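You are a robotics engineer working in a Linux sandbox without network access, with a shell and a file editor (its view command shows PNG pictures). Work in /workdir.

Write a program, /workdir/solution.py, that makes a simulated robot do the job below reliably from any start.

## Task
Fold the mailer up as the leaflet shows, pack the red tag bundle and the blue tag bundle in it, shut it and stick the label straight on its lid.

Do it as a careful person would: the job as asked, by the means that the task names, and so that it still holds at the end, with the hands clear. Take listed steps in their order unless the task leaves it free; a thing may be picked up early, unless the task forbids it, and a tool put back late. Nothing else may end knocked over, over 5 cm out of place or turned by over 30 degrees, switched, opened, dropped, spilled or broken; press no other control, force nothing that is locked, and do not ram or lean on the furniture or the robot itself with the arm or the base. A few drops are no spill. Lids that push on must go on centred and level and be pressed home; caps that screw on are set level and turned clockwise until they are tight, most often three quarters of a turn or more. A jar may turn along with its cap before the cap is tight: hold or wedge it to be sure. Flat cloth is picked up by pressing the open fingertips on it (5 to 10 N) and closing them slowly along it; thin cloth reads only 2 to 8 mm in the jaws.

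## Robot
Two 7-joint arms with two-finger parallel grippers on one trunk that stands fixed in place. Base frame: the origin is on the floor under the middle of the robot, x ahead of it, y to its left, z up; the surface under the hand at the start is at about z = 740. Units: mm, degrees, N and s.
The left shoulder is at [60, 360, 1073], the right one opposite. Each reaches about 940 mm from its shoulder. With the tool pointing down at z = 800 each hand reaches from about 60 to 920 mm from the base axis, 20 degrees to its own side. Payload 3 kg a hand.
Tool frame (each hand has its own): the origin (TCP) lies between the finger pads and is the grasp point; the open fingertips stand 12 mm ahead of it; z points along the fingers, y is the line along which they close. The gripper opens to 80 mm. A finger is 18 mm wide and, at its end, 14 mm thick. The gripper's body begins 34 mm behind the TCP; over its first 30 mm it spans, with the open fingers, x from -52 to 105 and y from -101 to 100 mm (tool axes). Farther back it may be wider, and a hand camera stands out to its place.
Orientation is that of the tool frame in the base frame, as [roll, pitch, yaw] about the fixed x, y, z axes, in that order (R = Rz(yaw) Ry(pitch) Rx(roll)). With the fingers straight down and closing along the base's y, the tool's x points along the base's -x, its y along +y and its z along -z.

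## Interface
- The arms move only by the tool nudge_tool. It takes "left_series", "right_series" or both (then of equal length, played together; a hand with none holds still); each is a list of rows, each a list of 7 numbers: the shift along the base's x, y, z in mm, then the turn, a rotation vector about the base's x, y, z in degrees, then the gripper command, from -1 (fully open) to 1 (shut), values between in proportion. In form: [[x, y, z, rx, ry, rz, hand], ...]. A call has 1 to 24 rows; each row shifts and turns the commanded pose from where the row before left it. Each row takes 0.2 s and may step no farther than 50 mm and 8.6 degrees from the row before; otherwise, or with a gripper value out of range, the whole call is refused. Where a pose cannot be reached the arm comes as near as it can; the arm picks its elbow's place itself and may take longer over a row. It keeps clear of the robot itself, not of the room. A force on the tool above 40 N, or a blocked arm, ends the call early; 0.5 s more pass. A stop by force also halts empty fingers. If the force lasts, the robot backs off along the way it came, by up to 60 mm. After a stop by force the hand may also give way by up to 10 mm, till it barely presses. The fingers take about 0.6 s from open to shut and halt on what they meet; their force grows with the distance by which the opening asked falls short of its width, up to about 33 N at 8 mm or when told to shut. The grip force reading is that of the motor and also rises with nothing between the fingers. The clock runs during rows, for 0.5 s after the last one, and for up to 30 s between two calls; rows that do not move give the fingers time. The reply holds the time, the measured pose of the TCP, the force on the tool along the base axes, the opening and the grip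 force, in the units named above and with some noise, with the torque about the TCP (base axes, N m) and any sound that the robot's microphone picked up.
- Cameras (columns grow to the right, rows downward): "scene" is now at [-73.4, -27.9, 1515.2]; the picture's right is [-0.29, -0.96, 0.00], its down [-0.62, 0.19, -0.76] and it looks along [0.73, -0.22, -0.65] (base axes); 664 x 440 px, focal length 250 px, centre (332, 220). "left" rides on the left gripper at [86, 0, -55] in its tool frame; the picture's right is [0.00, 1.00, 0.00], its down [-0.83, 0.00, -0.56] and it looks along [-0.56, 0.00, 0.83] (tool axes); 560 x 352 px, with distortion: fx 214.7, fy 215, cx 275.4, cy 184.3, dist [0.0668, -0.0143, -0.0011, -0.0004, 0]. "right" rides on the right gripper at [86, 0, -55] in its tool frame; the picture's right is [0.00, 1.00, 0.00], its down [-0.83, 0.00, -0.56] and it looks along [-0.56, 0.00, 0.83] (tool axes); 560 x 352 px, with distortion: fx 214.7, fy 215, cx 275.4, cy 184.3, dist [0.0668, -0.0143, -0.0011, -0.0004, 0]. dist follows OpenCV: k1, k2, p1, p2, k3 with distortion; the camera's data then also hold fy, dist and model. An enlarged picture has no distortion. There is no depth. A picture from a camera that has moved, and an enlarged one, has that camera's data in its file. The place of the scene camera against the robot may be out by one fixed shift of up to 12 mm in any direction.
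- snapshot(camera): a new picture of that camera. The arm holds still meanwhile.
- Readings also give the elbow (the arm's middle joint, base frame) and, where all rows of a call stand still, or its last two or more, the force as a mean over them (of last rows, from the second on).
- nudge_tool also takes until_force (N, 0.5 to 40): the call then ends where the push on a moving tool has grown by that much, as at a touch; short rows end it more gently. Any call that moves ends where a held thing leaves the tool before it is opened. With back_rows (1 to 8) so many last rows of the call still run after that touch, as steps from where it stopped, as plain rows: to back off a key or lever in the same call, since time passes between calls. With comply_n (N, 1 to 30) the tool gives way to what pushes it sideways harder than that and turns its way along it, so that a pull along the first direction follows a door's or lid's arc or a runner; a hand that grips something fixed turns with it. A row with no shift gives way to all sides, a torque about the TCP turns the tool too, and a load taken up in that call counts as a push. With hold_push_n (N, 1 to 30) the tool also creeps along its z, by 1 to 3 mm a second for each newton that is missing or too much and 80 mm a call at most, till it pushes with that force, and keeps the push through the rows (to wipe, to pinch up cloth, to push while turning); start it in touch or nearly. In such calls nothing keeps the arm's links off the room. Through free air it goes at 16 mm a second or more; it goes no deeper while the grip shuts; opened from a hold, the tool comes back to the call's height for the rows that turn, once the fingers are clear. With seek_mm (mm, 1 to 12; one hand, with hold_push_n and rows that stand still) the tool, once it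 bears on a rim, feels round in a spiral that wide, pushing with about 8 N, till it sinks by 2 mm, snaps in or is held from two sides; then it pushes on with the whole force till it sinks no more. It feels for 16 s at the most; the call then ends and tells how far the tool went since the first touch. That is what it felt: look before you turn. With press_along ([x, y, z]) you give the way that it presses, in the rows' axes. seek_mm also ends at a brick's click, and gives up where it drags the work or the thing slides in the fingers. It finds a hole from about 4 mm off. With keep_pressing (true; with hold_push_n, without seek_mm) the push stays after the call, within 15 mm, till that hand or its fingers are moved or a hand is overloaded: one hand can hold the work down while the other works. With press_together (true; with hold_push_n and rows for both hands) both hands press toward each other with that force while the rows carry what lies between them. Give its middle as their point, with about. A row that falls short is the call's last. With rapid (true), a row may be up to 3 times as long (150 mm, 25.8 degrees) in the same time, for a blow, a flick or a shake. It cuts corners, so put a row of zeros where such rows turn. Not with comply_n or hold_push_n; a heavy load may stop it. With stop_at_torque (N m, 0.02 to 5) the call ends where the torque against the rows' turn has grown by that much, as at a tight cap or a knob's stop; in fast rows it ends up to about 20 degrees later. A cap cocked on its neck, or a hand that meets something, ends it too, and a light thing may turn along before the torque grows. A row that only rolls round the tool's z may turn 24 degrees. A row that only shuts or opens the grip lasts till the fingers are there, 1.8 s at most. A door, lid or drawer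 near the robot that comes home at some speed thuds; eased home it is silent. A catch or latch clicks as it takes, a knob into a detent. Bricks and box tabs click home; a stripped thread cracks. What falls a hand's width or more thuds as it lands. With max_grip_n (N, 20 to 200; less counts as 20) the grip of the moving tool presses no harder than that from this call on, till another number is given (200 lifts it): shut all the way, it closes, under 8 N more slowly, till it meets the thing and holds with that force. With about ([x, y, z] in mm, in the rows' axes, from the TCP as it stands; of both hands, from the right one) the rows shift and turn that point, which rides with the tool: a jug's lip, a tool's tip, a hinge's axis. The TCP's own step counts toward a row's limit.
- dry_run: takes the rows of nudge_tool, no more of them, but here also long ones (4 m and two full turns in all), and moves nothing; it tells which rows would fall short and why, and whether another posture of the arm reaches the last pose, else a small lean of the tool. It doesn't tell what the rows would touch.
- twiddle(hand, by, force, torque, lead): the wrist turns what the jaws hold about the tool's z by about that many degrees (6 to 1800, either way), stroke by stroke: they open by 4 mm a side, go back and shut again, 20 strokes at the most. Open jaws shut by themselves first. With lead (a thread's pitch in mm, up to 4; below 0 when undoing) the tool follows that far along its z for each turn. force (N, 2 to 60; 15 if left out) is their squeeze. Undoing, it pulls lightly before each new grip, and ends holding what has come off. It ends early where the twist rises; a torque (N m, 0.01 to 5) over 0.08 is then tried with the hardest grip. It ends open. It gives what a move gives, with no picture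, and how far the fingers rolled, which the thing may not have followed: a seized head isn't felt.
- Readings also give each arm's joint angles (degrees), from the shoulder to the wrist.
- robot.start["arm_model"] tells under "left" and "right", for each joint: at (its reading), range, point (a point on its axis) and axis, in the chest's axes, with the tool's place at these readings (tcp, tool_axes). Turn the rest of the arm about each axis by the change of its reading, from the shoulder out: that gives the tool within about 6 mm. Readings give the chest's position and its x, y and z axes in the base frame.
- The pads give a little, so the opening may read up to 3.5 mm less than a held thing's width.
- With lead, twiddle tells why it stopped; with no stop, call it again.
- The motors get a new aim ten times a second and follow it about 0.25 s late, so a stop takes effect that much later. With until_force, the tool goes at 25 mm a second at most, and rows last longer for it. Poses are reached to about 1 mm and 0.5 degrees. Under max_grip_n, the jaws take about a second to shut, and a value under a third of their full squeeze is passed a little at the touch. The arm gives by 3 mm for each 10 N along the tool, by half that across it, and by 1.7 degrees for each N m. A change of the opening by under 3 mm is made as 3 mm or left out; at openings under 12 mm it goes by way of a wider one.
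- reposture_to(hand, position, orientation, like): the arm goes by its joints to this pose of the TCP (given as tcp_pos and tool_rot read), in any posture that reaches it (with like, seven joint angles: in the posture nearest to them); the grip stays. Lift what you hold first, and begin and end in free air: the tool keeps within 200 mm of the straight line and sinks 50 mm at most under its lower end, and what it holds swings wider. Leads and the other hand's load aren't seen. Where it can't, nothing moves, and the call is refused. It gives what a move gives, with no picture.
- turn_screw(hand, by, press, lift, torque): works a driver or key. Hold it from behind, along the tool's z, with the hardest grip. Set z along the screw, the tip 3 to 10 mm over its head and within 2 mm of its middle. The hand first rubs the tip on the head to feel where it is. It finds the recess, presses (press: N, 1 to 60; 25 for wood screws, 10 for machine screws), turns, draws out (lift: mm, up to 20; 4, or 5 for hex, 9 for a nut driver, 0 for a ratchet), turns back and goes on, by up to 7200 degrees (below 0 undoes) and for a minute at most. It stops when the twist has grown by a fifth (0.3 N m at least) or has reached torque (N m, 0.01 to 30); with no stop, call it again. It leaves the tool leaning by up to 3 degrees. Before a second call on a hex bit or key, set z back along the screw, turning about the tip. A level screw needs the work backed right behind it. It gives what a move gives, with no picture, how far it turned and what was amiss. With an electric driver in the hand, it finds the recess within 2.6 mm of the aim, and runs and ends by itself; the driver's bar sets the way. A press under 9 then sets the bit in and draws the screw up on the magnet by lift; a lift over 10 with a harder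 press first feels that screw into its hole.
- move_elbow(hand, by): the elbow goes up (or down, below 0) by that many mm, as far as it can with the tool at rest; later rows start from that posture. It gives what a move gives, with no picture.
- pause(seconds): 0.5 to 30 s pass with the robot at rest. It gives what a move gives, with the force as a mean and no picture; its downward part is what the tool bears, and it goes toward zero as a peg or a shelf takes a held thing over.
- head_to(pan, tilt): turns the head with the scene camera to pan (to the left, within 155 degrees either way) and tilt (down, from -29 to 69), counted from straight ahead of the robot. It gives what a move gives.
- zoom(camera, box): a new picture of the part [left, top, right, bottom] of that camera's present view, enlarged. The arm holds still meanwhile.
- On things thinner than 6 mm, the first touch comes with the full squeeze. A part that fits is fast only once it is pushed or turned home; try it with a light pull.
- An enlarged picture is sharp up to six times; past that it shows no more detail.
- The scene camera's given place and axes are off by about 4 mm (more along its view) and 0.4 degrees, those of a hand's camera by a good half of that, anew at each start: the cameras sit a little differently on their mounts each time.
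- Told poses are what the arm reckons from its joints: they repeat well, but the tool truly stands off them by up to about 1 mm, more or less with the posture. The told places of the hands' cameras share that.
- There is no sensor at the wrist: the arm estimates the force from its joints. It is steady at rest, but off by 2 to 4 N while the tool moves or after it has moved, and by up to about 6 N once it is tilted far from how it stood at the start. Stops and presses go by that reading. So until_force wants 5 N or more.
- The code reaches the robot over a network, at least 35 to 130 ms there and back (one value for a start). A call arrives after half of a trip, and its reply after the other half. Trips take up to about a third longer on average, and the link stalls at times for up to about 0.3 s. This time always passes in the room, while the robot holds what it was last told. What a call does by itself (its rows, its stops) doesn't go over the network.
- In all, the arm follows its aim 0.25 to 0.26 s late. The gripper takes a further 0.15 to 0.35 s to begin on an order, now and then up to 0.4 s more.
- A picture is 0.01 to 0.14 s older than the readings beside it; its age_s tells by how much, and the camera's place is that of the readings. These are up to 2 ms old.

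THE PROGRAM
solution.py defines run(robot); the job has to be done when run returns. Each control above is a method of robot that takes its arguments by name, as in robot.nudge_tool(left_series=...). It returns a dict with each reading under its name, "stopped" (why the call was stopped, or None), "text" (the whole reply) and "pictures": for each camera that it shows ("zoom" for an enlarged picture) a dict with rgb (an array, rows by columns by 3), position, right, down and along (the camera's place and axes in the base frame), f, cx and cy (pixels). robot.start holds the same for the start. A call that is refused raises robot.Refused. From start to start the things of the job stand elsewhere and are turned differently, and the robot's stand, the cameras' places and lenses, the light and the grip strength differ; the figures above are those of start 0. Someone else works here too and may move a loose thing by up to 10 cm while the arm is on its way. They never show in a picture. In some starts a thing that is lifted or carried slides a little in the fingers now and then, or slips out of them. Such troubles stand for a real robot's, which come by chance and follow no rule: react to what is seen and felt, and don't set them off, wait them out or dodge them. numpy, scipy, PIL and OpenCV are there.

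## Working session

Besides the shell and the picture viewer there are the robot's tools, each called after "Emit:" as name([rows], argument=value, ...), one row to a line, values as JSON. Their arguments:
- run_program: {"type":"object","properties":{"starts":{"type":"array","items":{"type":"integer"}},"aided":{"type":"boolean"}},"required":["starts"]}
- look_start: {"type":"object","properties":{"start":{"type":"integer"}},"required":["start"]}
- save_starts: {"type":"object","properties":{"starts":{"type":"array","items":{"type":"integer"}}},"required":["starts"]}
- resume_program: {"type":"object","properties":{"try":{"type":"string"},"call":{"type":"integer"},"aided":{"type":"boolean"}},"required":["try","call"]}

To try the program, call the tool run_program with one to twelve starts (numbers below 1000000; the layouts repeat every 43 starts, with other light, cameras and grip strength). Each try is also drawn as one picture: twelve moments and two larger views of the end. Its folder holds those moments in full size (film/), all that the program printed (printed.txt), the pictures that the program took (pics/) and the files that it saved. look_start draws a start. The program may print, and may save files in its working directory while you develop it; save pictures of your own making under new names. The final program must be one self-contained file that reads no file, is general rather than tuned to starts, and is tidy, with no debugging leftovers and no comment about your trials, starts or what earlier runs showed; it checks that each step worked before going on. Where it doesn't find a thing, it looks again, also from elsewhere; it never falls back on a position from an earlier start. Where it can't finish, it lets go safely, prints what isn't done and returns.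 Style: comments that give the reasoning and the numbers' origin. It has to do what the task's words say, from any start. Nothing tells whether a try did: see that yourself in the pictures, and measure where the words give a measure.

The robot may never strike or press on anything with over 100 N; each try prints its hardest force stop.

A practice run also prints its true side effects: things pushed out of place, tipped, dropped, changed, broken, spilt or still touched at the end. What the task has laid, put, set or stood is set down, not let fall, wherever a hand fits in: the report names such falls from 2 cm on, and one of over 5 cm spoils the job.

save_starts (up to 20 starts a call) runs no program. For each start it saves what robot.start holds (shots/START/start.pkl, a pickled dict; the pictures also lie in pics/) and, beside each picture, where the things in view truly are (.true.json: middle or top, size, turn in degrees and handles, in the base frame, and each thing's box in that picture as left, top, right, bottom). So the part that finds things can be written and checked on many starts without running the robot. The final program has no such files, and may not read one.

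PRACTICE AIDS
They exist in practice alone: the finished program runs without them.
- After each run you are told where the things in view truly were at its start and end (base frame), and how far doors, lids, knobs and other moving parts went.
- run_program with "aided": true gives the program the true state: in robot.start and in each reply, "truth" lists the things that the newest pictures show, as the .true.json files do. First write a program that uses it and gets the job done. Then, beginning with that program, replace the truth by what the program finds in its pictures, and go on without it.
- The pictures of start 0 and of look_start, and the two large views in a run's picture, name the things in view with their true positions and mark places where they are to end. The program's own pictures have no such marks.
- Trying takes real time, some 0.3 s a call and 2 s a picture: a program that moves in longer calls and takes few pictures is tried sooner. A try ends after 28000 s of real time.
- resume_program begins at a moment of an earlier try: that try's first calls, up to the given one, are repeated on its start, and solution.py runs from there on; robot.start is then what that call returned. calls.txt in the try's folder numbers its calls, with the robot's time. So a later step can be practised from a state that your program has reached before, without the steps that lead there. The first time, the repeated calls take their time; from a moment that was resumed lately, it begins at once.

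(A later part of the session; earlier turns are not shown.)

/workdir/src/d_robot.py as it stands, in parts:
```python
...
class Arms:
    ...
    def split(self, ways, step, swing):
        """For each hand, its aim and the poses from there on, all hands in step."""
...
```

Emit:
run_program(starts=[500,501,502,503,504,505])

```text
start 500: the program ran to its end; ended at 776 s after 384 calls; force stops 0; side effects: none; picture: runs/223_start500/film.png
truly, at the start (base frame, mm): mailer middle [488.0, -134.0, 741.0], turned 76.0 degrees; red tag bundle middle [499.0, 140.0, 748.0], turned 61.0 degrees; mailer inside top [484.0, -133.0, 743.0], turned 76.0 degrees; blue tag bundle middle [663.0, 161.0, 748.0], turned -44.0 degrees; label middle [439.0, -499.0, 815.0], turned -62.0 degrees; mailer left front ear middle [539.0, -260.0, 741.0], turned to -0.0 degrees (shut 90.0, open 0.0); mailer right inner wall middle [533.0, 40.0, 741.0], turned to 0.0 degrees (shut 90.0, open 0.0); mailer right wall top middle [525.0, 10.0, 741.0], turned to 0.0 degrees (shut 90.0, open 0.0); label feeder middle [475.0, -480.0, 777.0], turned -62.0 degrees; mailer left wall top middle [451.0, -279.0, 741.0], turned to 0.0 degrees (shut 90.0, open 0.0); mailer left inner wall middle [443.0, -309.0, 741.0], turned to 0.0 degrees (shut 90.0, open 0.0); mailer left outer wall middle [459.0, -248.0, 741.0], turned to -0.0 degrees (shut 90.0, open 0.0); mailer right back ear middle [436.0, -9.0, 741.0], turned to 0.0 degrees (shut 90.0, open 0.0); mailer right outer wall middle [517.0, -21.0, 741.0], turned to -0.0 degrees (shut 90.0, open 0.0); mailer front wall middle [567.0, -155.0, 741.0], turned to 0.0 degrees (shut 90.0, open 0.0); mailer right lid wing middle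 [353.0, 1.0, 741.0], turned to 0.0 degrees (shut 90.0, open 0.0)
truly, at the end (base frame, mm): mailer middle [485.0, -57.0, 741.0], turned -107.0 degrees; red tag bundle middle [482.0, -87.0, 751.0], turned 163.0 degrees; mailer inside top [488.0, -58.0, 743.0], turned -107.0 degrees; blue tag bundle middle [499.0, -30.0, 751.0], turned -16.0 degrees; label middle [480.0, -78.0, 798.0], turned -107.0 degrees; hole punch middle [435.0, 570.0, 770.0], turned -90.0 degrees; hole punch middle [525.0, 570.0, 770.0], turned -90.0 degrees; stripper plate middle [490.0, 475.0, 756.0], turned 0.0 degrees; label feeder middle [475.0, -480.0, 777.0], turned -62.0 degrees; stop pin middle [570.0, 570.0, 788.0], turned -90.0 degrees; head plate middle [490.0, 397.0, 758.0], turned 0.0 degrees; plate rest middle [490.0, 436.0, 746.0], turned -90.0 degrees; punch block middle [525.0, 570.0, 762.0], turned -90.0 degrees; stop pin middle [615.0, 570.0, 788.0], turned -90.0 degrees; mailer right wall top middle [460.0, -139.0, 799.0], turned to 90.1 degrees (shut 90.0, open 0.0); mailer right back ear middle [489.0, -147.0, 768.0], turned to 89.5 degrees (shut 90.0, open 0.0)
truly, parts that move: mailer left front ear turns from 90 (shut) to 0 (open) degrees: -0 at the start, -62.7 to 154.7 on the way, 89.5 at the end; mailer right inner wall turns from 90 (shut) to 0 (open) degrees: 0 at the start, -0.8 to 101.4 on the way, 89.2 at the end; mailer right wall top turns from 90 (shut) to 0 (open) degrees: 0 at the start, -1.1 to 91.5 on the way, 90.1 at the end; mailer left wall top turns from 90 (shut) to 0 (open) degrees: 0 at the start, -1.5 to 99.3 on the way, 89 at the end; mailer left inner wall turns from 90 (shut) to 0 (open) degrees: 0 at the start, -1.2 to 108.1 on the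 way, 90.3 at the end; mailer left outer wall turns from 90 (shut) to 0 (open) degrees: -0 at the start, -6.1 to 90.4 on the way, 89.5 at the end; mailer right back ear turns from 90 (shut) to 0 (open) degrees: 0 at the start, -6.8 to 125.1 on the way, 89.5 at the end; mailer right outer wall turns from 90 (shut) to 0 (open) degrees: -0 at the start, -4.5 to 90.4 on the way, 89.5 at the end

start 501: the program ran to its end; ended at 739 s after 356 calls; force stops 1, the hardest at 40 N; side effects: none; picture: runs/223_start501/film.png
truly, at the start (base frame, mm): mailer middle [503.0, -114.0, 741.0], turned -146.0 degrees; red tag bundle middle [615.0, 179.0, 748.0], turned 125.0 degrees; mailer inside top [505.0, -117.0, 743.0], turned -146.0 degrees; blue tag bundle middle [448.0, 304.0, 748.0], turned 102.0 degrees; label middle [506.0, -463.0, 815.0], turned -108.0 degrees; mailer lid middle [595.0, -250.0, 741.0], turned to -0.0 degrees (shut 90.0, open 0.0); mailer right lid wing middle [514.0, -305.0, 741.0], turned to 0.0 degrees (shut 90.0, open 0.0); mailer tuck flap middle [638.0, -314.0, 741.0], turned to -0.0 degrees (shut 90.0, open 0.0); mailer back wall middle [549.0, -183.0, 741.0], turned to -0.0 degrees (shut 90.0, open 0.0); mailer right back ear middle [458.0, -242.0, 741.0], turned to 0.0 degrees (shut 90.0, open 0.0); mailer left lid wing middle [676.0, -195.0, 741.0], turned to 0.0 degrees (shut 90.0, open 0.0); label feeder middle [545.0, -475.0, 777.0], turned -108.0 degrees; mailer left back ear middle [638.0, -121.0, 741.0], turned to 0.0 degrees (shut 90.0, open 0.0); mailer right outer wall middle [406.0, -180.0, 741.0], turned to -0.0 degrees (shut 90.0, open 0.0); mailer right wall top middle [380.0, -198.0, 741.0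], turned to 0.0 degrees (shut 90.0, open 0.0); mailer left front ear middle [548.0, 14.0, 741.0], turned to -0.0 degrees (shut 90.0, open 0.0)
truly, at the end (base frame, mm): mailer middle [579.0, -49.0, 741.0], turned -112.0 degrees; red tag bundle middle [573.0, -78.0, 751.0], turned 157.0 degrees; mailer inside top [583.0, -51.0, 743.0], turned -112.0 degrees; blue tag bundle middle [595.0, -22.0, 751.0], turned 158.0 degrees; label middle [572.0, -67.0, 798.0], turned -112.0 degrees; head plate middle [540.0, 447.0, 758.0], turned 0.0 degrees; label feeder middle [545.0, -475.0, 777.0], turned -108.0 degrees; stripper plate middle [540.0, 525.0, 756.0], turned 0.0 degrees; plate rest middle [540.0, 486.0, 746.0], turned -90.0 degrees; stop pin middle [620.0, 620.0, 788.0], turned -90.0 degrees; punch block middle [575.0, 620.0, 762.0], turned -90.0 degrees; stop pin middle [665.0, 620.0, 788.0], turned -90.0 degrees; mailer right wall top middle [547.0, -128.0, 799.0], turned to 89.2 degrees (shut 90.0, open 0.0); mailer right outer wall middle [546.0, -131.0, 770.0], turned to 89.5 degrees (shut 90.0, open 0.0); mailer right back ear middle [575.0, -140.0, 768.0], turned to 89.5 degrees (shut 90.0, open 0.0); mailer right lid wing middle [551.0, -121.0, 775.0], turned to 89.7 degrees (shut 90.0, open 0.0)
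truly, parts that move: mailer lid turns from 90 (shut) to 0 (open) degrees: -0 at the start, -46.2 to 91.5 on the way, 91.5 at the end; mailer right lid wing turns from 90 (shut) to 0 (open) degrees: 0 at the start, -1.3 to 158.8 on the way, 89.7 at the end; mailer tuck flap turns from 90 (shut) to 0 (open) degrees: -0 at the start, -17.3 to 120.6 on the way, 88 at the end; mailer back wall turns from 90 (shut) to 0 (open) degrees: -0 at the start, -0 to 91.3 on the way, 91 at the end; mailer right back ear turns from 90 (shut) to 0 (open) degrees: 0 at the start, -6.6 to 129.4 on the way, 89.5 at the end; mailer left lid wing turns from 90 (shut) to 0 (open) degrees: 0 at the start, -1.5 to 158.9 on the way, 89.2 at the end; mailer left back ear turns from 90 (shut) to 0 (open) degrees: 0 at the start, -1.2 to 133.4 on the way, 89.5 at the end; mailer right outer wall turns from 90 (shut) to 0 (open) degrees: -0 at the start, -5.4 to 90.4 on the way, 89.5 at the end

start 502: the program ran to its end; ended at 729 s after 352 calls; force stops 1, the hardest at 40 N; side effects: none; picture: runs/223_start502/film.png
truly, at the start (base frame, mm): mailer middle [576.0, -16.0, 741.0], turned -60.0 degrees; red tag bundle middle [516.0, 302.0, 748.0], turned 23.0 degrees; mailer inside top [580.0, -14.0, 743.0], turned -60.0 degrees; blue tag bundle middle [661.0, 292.0, 748.0], turned -96.0 degrees; label middle [725.0, -357.0, 815.0], turned -51.0 degrees; mailer right inner wall middle [665.0, -172.0, 741.0], turned to 0.0 degrees (shut 90.0, open 0.0); mailer right wall top middle [650.0, -145.0, 741.0], turned to 0.0 degrees (shut 90.0, open 0.0); mailer left inner wall middle [487.0, 141.0, 741.0], turned to 0.0 degrees (shut 90.0, open 0.0); mailer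 right outer wall middle [634.0, -117.0, 741.0], turned to -0.0 degrees (shut 90.0, open 0.0); label feeder middle [757.0, -332.0, 777.0], turned -51.0 degrees; mailer left wall top middle [503.0, 114.0, 741.0], turned to 0.0 degrees (shut 90.0, open 0.0); mailer right front ear middle [559.0, -150.0, 741.0], turned to -0.0 degrees (shut 90.0, open 0.0); mailer right back ear middle [700.0, -70.0, 741.0], turned to 0.0 degrees (shut 90.0, open 0.0); mailer left back ear middle [593.0, 119.0, 741.0], turned to 0.0 degrees (shut 90.0, open 0.0); mailer left outer wall middle [518.0, 86.0, 741.0], turned to -0.0 degrees (shut 90.0, open 0.0); mailer left lid wing middle [671.0, 151.0, 741.0], turned to 0.0 degrees (shut 90.0, open 0.0)
truly, at the end (base frame, mm): mailer middle [590.0, -55.0, 741.0], turned -110.0 degrees; red tag bundle middle [583.0, -85.0, 751.0], turned -22.0 degrees; mailer inside top [593.0, -57.0, 743.0], turned -110.0 degrees; blue tag bundle middle [605.0, -29.0, 751.0], turned -21.0 degrees; label middle [583.0, -74.0, 798.0], turned -110.0 degrees; hole punch middle [585.0, 620.0, 770.0], turned -90.0 degrees; head plate middle [640.0, 447.0, 758.0], turned 0.0 degrees; stripper plate middle [640.0, 525.0, 756.0], turned 0.0 degrees; plate rest middle [640.0, 486.0, 746.0], turned -90.0 degrees; hole punch middle [630.0, 620.0, 770.0], turned -90.0 degrees; mailer right wall top middle [560.0, -135.0, 799.0], turned to 89.3 degrees (shut 90.0, open 0.0); hole punch middle [675.0, 620.0, 770.0], turned -90.0 degrees; mailer right outer wall middle [559.0, -138.0, 770.0], turned to 89.5 degrees (shut 90.0, open 0.0); mailer right lid wing middle [564.0, -128.0, 775.0], turned to 88.9 degrees (shut 90.0, open 0.0); mailer right front ear middle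 [531.0, -125.0, 769.0], turned to 89.5 degrees (shut 90.0, open 0.0); mailer right inner wall middle [561.0, -132.0, 771.0], turned to 90.0 degrees (shut 90.0, open 0.0)
truly, parts that move: mailer right inner wall turns from 90 (shut) to 0 (open) degrees: 0 at the start, -1.8 to 99.2 on the way, 90 at the end; mailer right wall top turns from 90 (shut) to 0 (open) degrees: 0 at the start, -2.2 to 98.6 on the way, 89.3 at the end; mailer left inner wall turns from 90 (shut) to 0 (open) degrees: 0 at the start, -2.1 to 100.3 on the way, 88.9 at the end; mailer right outer wall turns from 90 (shut) to 0 (open) degrees: -0 at the start, -5.2 to 90.4 on the way, 89.5 at the end; mailer left wall top turns from 90 (shut) to 0 (open) degrees: 0 at the start, -2.6 to 99.3 on the way, 90.3 at the end; mailer right front ear turns from 90 (shut) to 0 (open) degrees: -0 at the start, -65 to 151.1 on the way, 89.5 at the end; mailer right back ear turns from 90 (shut) to 0 (open) degrees: 0 at the start, -7.3 to 133.7 on the way, 89.5 at the end; mailer left back ear turns from 90 (shut) to 0 (open) degrees: 0 at the start, -1.3 to 132.5 on the way, 89.5 at the end

start 503: the program ran to its end; ended at 797 s after 379 calls; force stops 3, the hardest at 40 N; side effects: none; picture: runs/223_start503/film.png
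truly, at the start (base frame, mm): mailer middle [413.0, -104.0, 741.0], turned -43.0 degrees; red tag bundle middle [339.0, 216.0, 748.0], turned -159.0 degrees; mailer inside top [416.0, -101.0, 743.0], turned -43.0 degrees; blue tag bundle middle [463.0, 331.0, 748.0], turned -8.0 degrees; label middle [497.0, -407.0, 815.0], turned -81.0 degrees; label feeder middle [537.0, -401.0, 777.0], turned -81.0 degrees; mailer right inner wall middle [544.0, -228.0, 741.0], turned to 0.0 degrees (shut 90.0, open 0.0); mailer right wall top middle [521.0, -206.0, 741.0], turned to 0.0 degrees (shut 90.0, open 0.0); mailer right front ear middle [436.0, -238.0, 741.0], turned to -0.0 degrees (shut 90.0, open 0.0); mailer right outer wall middle [498.0, -185.0, 741.0], turned to -0.0 degrees (shut 90.0, open 0.0); mailer tuck flap middle [579.0, 71.0, 741.0], turned to -0.0 degrees (shut 90.0, open 0.0); mailer leaflet middle [771.0, 5.0, 873.0], turned -91.0 degrees; mailer right back ear middle [548.0, -120.0, 741.0], turned to 0.0 degrees (shut 90.0, open 0.0); mailer left lid wing middle [455.0, 82.0, 741.0], turned to 0.0 degrees (shut 90.0, open 0.0); mailer lid middle [526.0, 15.0, 741.0], turned to -0.0 degrees (shut 90.0, open 0.0); mailer front wall middle [357.0, -164.0, 741.0], turned to 0.0 degrees (shut 90.0, open 0.0)
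truly, at the end (base frame, mm): mailer middle [478.0, -58.0, 741.0], turned -110.0 degrees; red tag bundle middle [473.0, -88.0, 751.0], turned 159.0 degrees; mailer inside top [482.0, -60.0, 743.0], turned -110.0 degrees; blue tag bundle middle [494.0, -32.0, 751.0], turned -19.0 degrees; label middle [470.0, -77.0, 798.0], turned -109.0 degrees; label feeder middle [537.0, -401.0, 777.0], turned -81.0 degrees; head plate middle [390.0, 447.0, 758.0], turned 0.0 degrees; stripper plate middle [390.0, 525.0, 756.0], turned 0.0 degrees; plate rest middle [390.0, 486.0, 746.0], turned -90.0 degrees; punch block middle [425.0, 620.0, 762.0], turned -90.0 degrees; mailer right wall top middle [450.0, -139.0, 799.0], turned to 88.0 degrees (shut 90.0, open 0.0); mailer right back ear middle [478.0, -148.0, 768.0], turned to 89.5 degrees (shut 90.0, open 0.0); mailer right outer wall middle [448.0, -142.0, 770.0], turned to 89.5 degrees (shut 90.0, open 0.0); mailer right lid wing middle [453.0, -131.0, 775.0], turned to 88.9 degrees (shut 90.0, open 0.0); mailer right inner wall middle [451.0, -135.0, 771.0], turned to 91.3 degrees (shut 90.0, open 0.0); mailer right front ear middle [421.0, -128.0, 769.0], turned to 89.5 degrees (shut 90.0, open 0.0)
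truly, parts that move: mailer right inner wall turns from 90 (shut) to 0 (open) degrees: 0 at the start, -1.7 to 111.3 on the way, 91.3 at the end; mailer right wall top turns from 90 (shut) to 0 (open) degrees: 0 at the start, -2.1 to 97.2 on the way, 88 at the end; mailer right front ear turns from 90 (shut) to 0 (open) degrees: -0 at the start, -63 to 145.9 on the way, 89.5 at the end; mailer right outer wall turns from 90 (shut) to 0 (open) degrees: -0 at the start, -5.1 to 90.4 on the way, 89.5 at the end; mailer tuck flap turns from 90 (shut) to 0 (open) degrees: -0 at the start, -15.7 to 116.7 on the way, 88 at the end; mailer right back ear turns from 90 (shut) to 0 (open) degrees: 0 at the start, -8.4 to 128.4 on the way, 89.5 at the end; mailer left lid wing turns from 90 (shut) to 0 (open) degrees: 0 at the start, -1.3 to 160.7 on the way, 89.5 at the end; mailer lid turns from 90 (shut) to 0 (open) degrees: -0 at the start, -45.7 to 91.5 on the way, 91.5 at the end

start 504: the program ran to its end; ended at 819 s after 397 calls; force stops 0; side effects: none; picture: runs/223_start504/film.png
truly, at the start (base frame, mm): mailer middle [608.0, -138.0, 741.0], turned 46.0 degrees; red tag bundle middle [538.0, 344.0, 748.0], turned -116.0 degrees; mailer inside top [606.0, -135.0, 743.0], turned 46.0 degrees; blue tag bundle middle [716.0, 241.0, 748.0], turned -28.0 degrees; label middle [608.0, -415.0, 815.0], turned -101.0 degrees; mailer left outer wall middle [526.0, -221.0, 741.0], turned to -0.0 degrees (shut 90.0, open 0.0); mailer left front ear middle [590.0, -272.0, 741.0], turned to -0.0 degrees (shut 90.0, open 0.0); mailer left wall top middle [504.0, -244.0, 741.0], turned to 0.0 degrees (shut 90.0, open 0.0); mailer left inner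 wall middle [482.0, -266.0, 741.0], turned to 0.0 degrees (shut 90.0, open 0.0); mailer front wall middle [667.0, -195.0, 741.0], turned to 0.0 degrees (shut 90.0, open 0.0); mailer left back ear middle [474.0, -158.0, 741.0], turned to 0.0 degrees (shut 90.0, open 0.0); label feeder middle [648.0, -422.0, 777.0], turned -101.0 degrees; mailer back wall middle [549.0, -80.0, 741.0], turned to -0.0 degrees (shut 90.0, open 0.0); mailer right lid wing middle [560.0, 47.0, 741.0], turned to 0.0 degrees (shut 90.0, open 0.0); mailer left lid wing middle [423.0, -92.0, 741.0], turned to 0.0 degrees (shut 90.0, open 0.0); mailer right front ear middle [742.0, -117.0, 741.0], turned to -0.0 degrees (shut 90.0, open 0.0)
truly, at the end (base frame, mm): mailer middle [612.0, -58.0, 741.0], turned -111.0 degrees; red tag bundle middle [606.0, -88.0, 751.0], turned -21.0 degrees; mailer inside top [616.0, -60.0, 743.0], turned -111.0 degrees; blue tag bundle middle [627.0, -33.0, 751.0], turned -18.0 degrees; label middle [604.0, -73.0, 798.0], turned -111.0 degrees; head plate middle [590.0, 497.0, 758.0], turned 0.0 degrees; label feeder middle [648.0, -422.0, 777.0], turned -101.0 degrees; plate rest middle [590.0, 536.0, 746.0], turned -90.0 degrees; stripper plate middle [590.0, 575.0, 756.0], turned 0.0 degrees; mailer right wall top middle [582.0, -138.0, 799.0], turned to 89.9 degrees (shut 90.0, open 0.0); mailer right outer wall middle [581.0, -141.0, 770.0], turned to 89.5 degrees (shut 90.0, open 0.0); mailer right lid wing middle [585.0, -131.0, 775.0], turned to 88.9 degrees (shut 90.0, open 0.0); mailer right inner wall middle [583.0, -134.0, 771.0], turned to 89.4 degrees (shut 90.0, open 0.0); punch block middle [625.0, 670.0, 762.0], turned -90.0 degrees; mailer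 lid middle [613.0, -58.0, 796.0], turned to 91.5 degrees (shut 90.0, open 0.0); mailer front wall middle [562.0, -39.0, 770.0], turned to 89.4 degrees (shut 90.0, open 0.0)
truly, parts that move: mailer left outer wall turns from 90 (shut) to 0 (open) degrees: -0 at the start, -4.5 to 90.4 on the way, 89.5 at the end; mailer left front ear turns from 90 (shut) to 0 (open) degrees: -0 at the start, -73.1 to 148.8 on the way, 89.5 at the end; mailer left wall top turns from 90 (shut) to 0 (open) degrees: 0 at the start, -1 to 99.4 on the way, 89.3 at the end; mailer left inner wall turns from 90 (shut) to 0 (open) degrees: 0 at the start, -0.7 to 111.1 on the way, 90 at the end; mailer front wall turns from 90 (shut) to 0 (open) degrees: 0 at the start, 0 to 161.3 on the way, 89.4 at the end; mailer left back ear turns from 90 (shut) to 0 (open) degrees: 0 at the start, -1.2 to 130 on the way, 89.5 at the end; mailer back wall turns from 90 (shut) to 0 (open) degrees: -0 at the start, -0 to 91.3 on the way, 91 at the end; mailer right lid wing turns from 90 (shut) to 0 (open) degrees: 0 at the start, -1.3 to 153.2 on the way, 88.9 at the end

start 505: the program ran to its end; ended at 753 s after 378 calls; force stops 0; side effects: none; picture: runs/223_start505/film.png
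truly, at the start (base frame, mm): mailer middle [653.0, -91.0, 741.0], turned 39.0 degrees; red tag bundle middle [558.0, 207.0, 748.0], turned -74.0 degrees; mailer inside top [650.0, -88.0, 743.0], turned 39.0 degrees; blue tag bundle middle [763.0, 221.0, 748.0], turned -38.0 degrees; label middle [772.0, -404.0, 815.0], turned -94.0 degrees; mailer left inner wall middle [512.0, -203.0, 741.0], turned to 0.0 degrees (shut 90.0, open 0.0); mailer left front ear middle [618.0, -222.0, 741.0], turned to -0.0 degrees (shut 90.0, open 0.0); mailer left wall top middle [536.0, -184.0, 741.0], turned to 0.0 degrees (shut 90.0, open 0.0); mailer left outer wall middle [561.0, -164.0, 741.0], turned to -0.0 degrees (shut 90.0, open 0.0); head plate middle [640.0, 397.0, 758.0], turned 0.0 degrees; mailer right lid wing middle [627.0, 99.0, 741.0], turned to 0.0 degrees (shut 90.0, open 0.0); mailer left back ear middle [517.0, -95.0, 741.0], turned to 0.0 degrees (shut 90.0, open 0.0); mailer tuck flap middle [502.0, 97.0, 741.0], turned to -0.0 degrees (shut 90.0, open 0.0); mailer front wall middle [704.0, -155.0, 741.0], turned to 0.0 degrees (shut 90.0, open 0.0); plate rest middle [640.0, 436.0, 746.0], turned -90.0 degrees; mailer lid middle [551.0, 37.0, 741.0], turned to -0.0 degrees (shut 90.0, open 0.0)
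truly, at the end (base frame, mm): mailer middle [609.0, -59.0, 741.0], turned -110.0 degrees; red tag bundle middle [603.0, -90.0, 751.0], turned -20.0 degrees; mailer inside top [612.0, -60.0, 743.0], turned -110.0 degrees; blue tag bundle middle [624.0, -33.0, 751.0], turned -19.0 degrees; label middle [602.0, -76.0, 798.0], turned -110.0 degrees; hole punch middle [585.0, 570.0, 770.0], turned -90.0 degrees; hole punch middle [630.0, 570.0, 770.0], turned -90.0 degrees; stripper plate middle [640.0, 475.0, 756.0], turned 0.0 degrees; head plate middle [640.0, 397.0, 758.0], turned 0.0 degrees; plate rest middle [640.0, 436.0, 746.0], turned -90.0 degrees; hole punch middle [675.0, 570.0, 770.0], turned -90.0 degrees; mailer right wall top middle [580.0, -139.0, 799.0], turned to 90.1 degrees (shut 90.0, open 0.0); punch block middle [675.0, 570.0, 762.0], turned -90.0 degrees; stop pin middle [720.0, 570.0, 788.0], turned -90.0 degrees; mailer right outer wall middle [579.0, -142.0, 770.0], turned to 89.5 degrees (shut 90.0, open 0.0); mailer right front ear middle [551.0, -128.0, 769.0], turned to 89.5 degrees (shut 90.0, open 0.0)
truly, parts that move: mailer left inner wall turns from 90 (shut) to 0 (open) degrees: 0 at the start, -2.2 to 109.1 on the way, 90.5 at the end; mailer left front ear turns from 90 (shut) to 0 (open) degrees: -0 at the start, -66.6 to 154.5 on the way, 89.5 at the end; mailer left wall top turns from 90 (shut) to 0 (open) degrees: 0 at the start, -2.7 to 99.4 on the way, 88.7 at the end; mailer left outer wall turns from 90 (shut) to 0 (open) degrees: -0 at the start, -5.9 to 90.4 on the way, 89.5 at the end; mailer right lid wing turns from 90 (shut) to 0 (open) degrees: 0 at the start, -1.3 to 155.9 on the way, 88.9 at the end; mailer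 left back ear turns from 90 (shut) to 0 (open) degrees: 0 at the start, -1.1 to 133.1 on the way, 89.5 at the end; mailer tuck flap turns from 90 (shut) to 0 (open) degrees: -0 at the start, -17.3 to 115.4 on the way, 88 at the end; mailer front wall turns from 90 (shut) to 0 (open) degrees: 0 at the start, 0 to 159.8 on the way, 89.3 at the end
```

```bash
cd /workdir; for s in 500 501 502 503 504 505; do echo "== $s"; ls runs/223_start$s | tr '\n' ' '; echo; cat runs/223_start$s/printed.txt; grep -n -i -E "stop" runs/223_start$s/calls.txt | cut -c1-260; done; ls runs/223_start500/film; ls runs/223_start500/pics | tail -5; head -5 runs/223_start500/calls.txt | cut -c1-250
```

```text
== 500
calls.txt film film.png pics printed.txt solution.py 
== 501
calls.txt film film.png pics printed.txt solution.py 
== 502
calls.txt film film.png pics printed.txt solution.py 
== 503
calls.txt film film.png pics printed.txt solution.py 
== 504
calls.txt film film.png pics printed.txt solution.py 
== 505
calls.txt film film.png pics printed.txt solution.py 
00_0s.png
01_36s.png
02_60s.png
03_98s.png
04_139s.png
05_195s.png
06_246s.png
07_342s.png
08_472s.png
09_618s.png
10_687s.png
11_776s.png
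413_right.png
424_right.json
424_right.png
435_right.json
435_right.png
1 2.1 s reposture_to
2 3.7 s reposture_to
3 5.0 s head_to
4 5.1 s snapshot
5 5.2 s zoom
```

View /workdir/runs/223_start503/film.png

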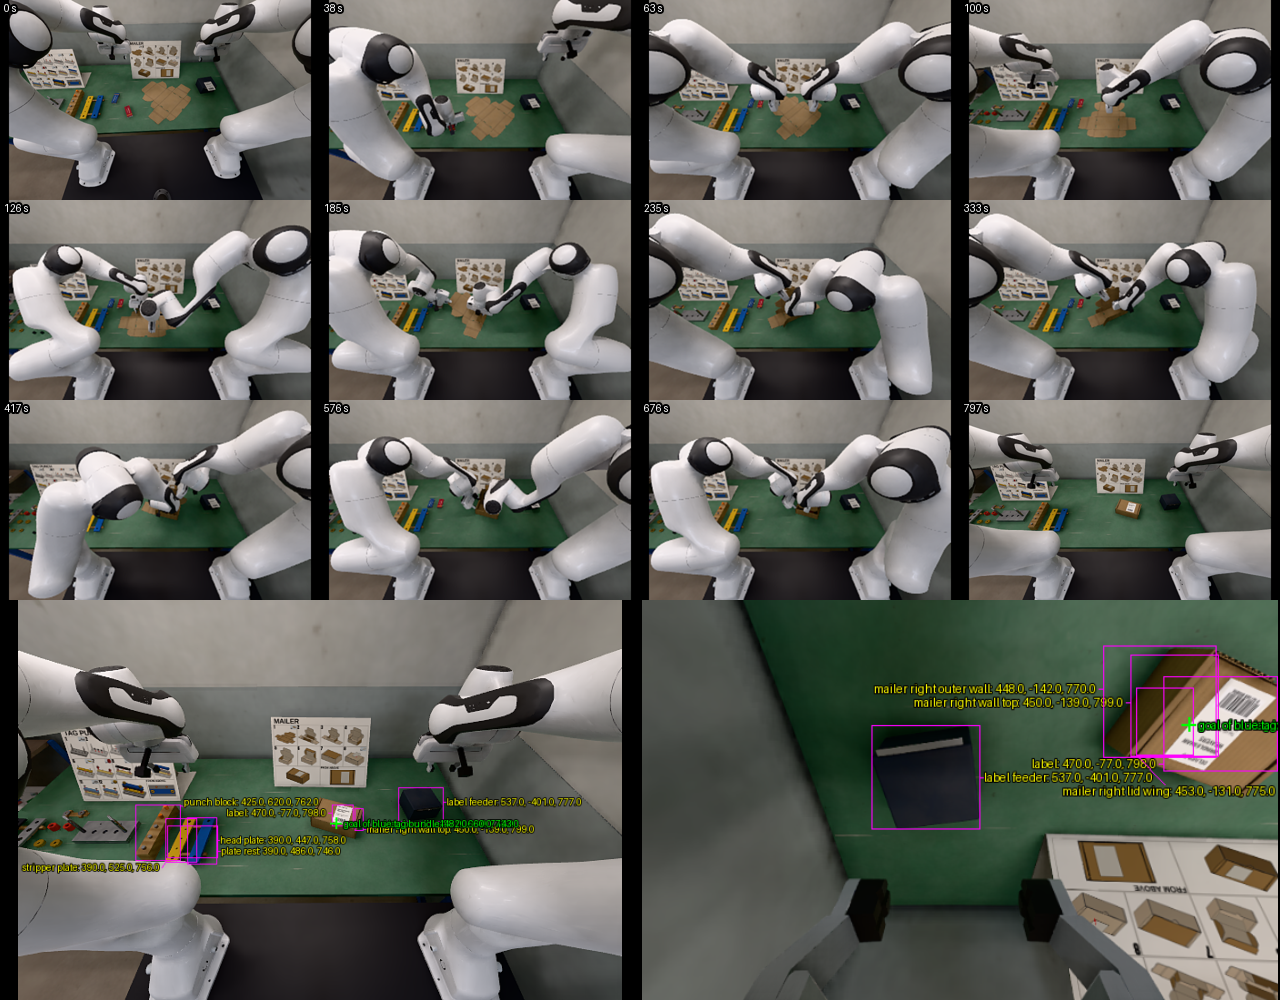

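```bash
cd /workdir; cat > dev/lastpics.py <<'P'
import sys,glob
from PIL import Image, ImageDraw
runs=sys.argv[2:]; W,H=420,264
im=Image.new('RGB',(W*3,H*((len(runs)+2)//3)))
for k,r in enumerate(runs):
    f=sorted(glob.glob(r+'/pics/*_right.png'))[-1]; p=Image.open(f).convert('RGB').crop((90,0,470,239)).resize((W,H),Image.LANCZOS)
    ImageDraw.Draw(p).text((4,4),r.split('/')[-1],fill=(255,255,0)); im.paste(p,(W*(k%3),H*(k//3)))
im.save(sys.argv[1])
P
python3 dev/lastpics.py dev/last_223.png runs/223_start50*
```

```text
(no output)
```

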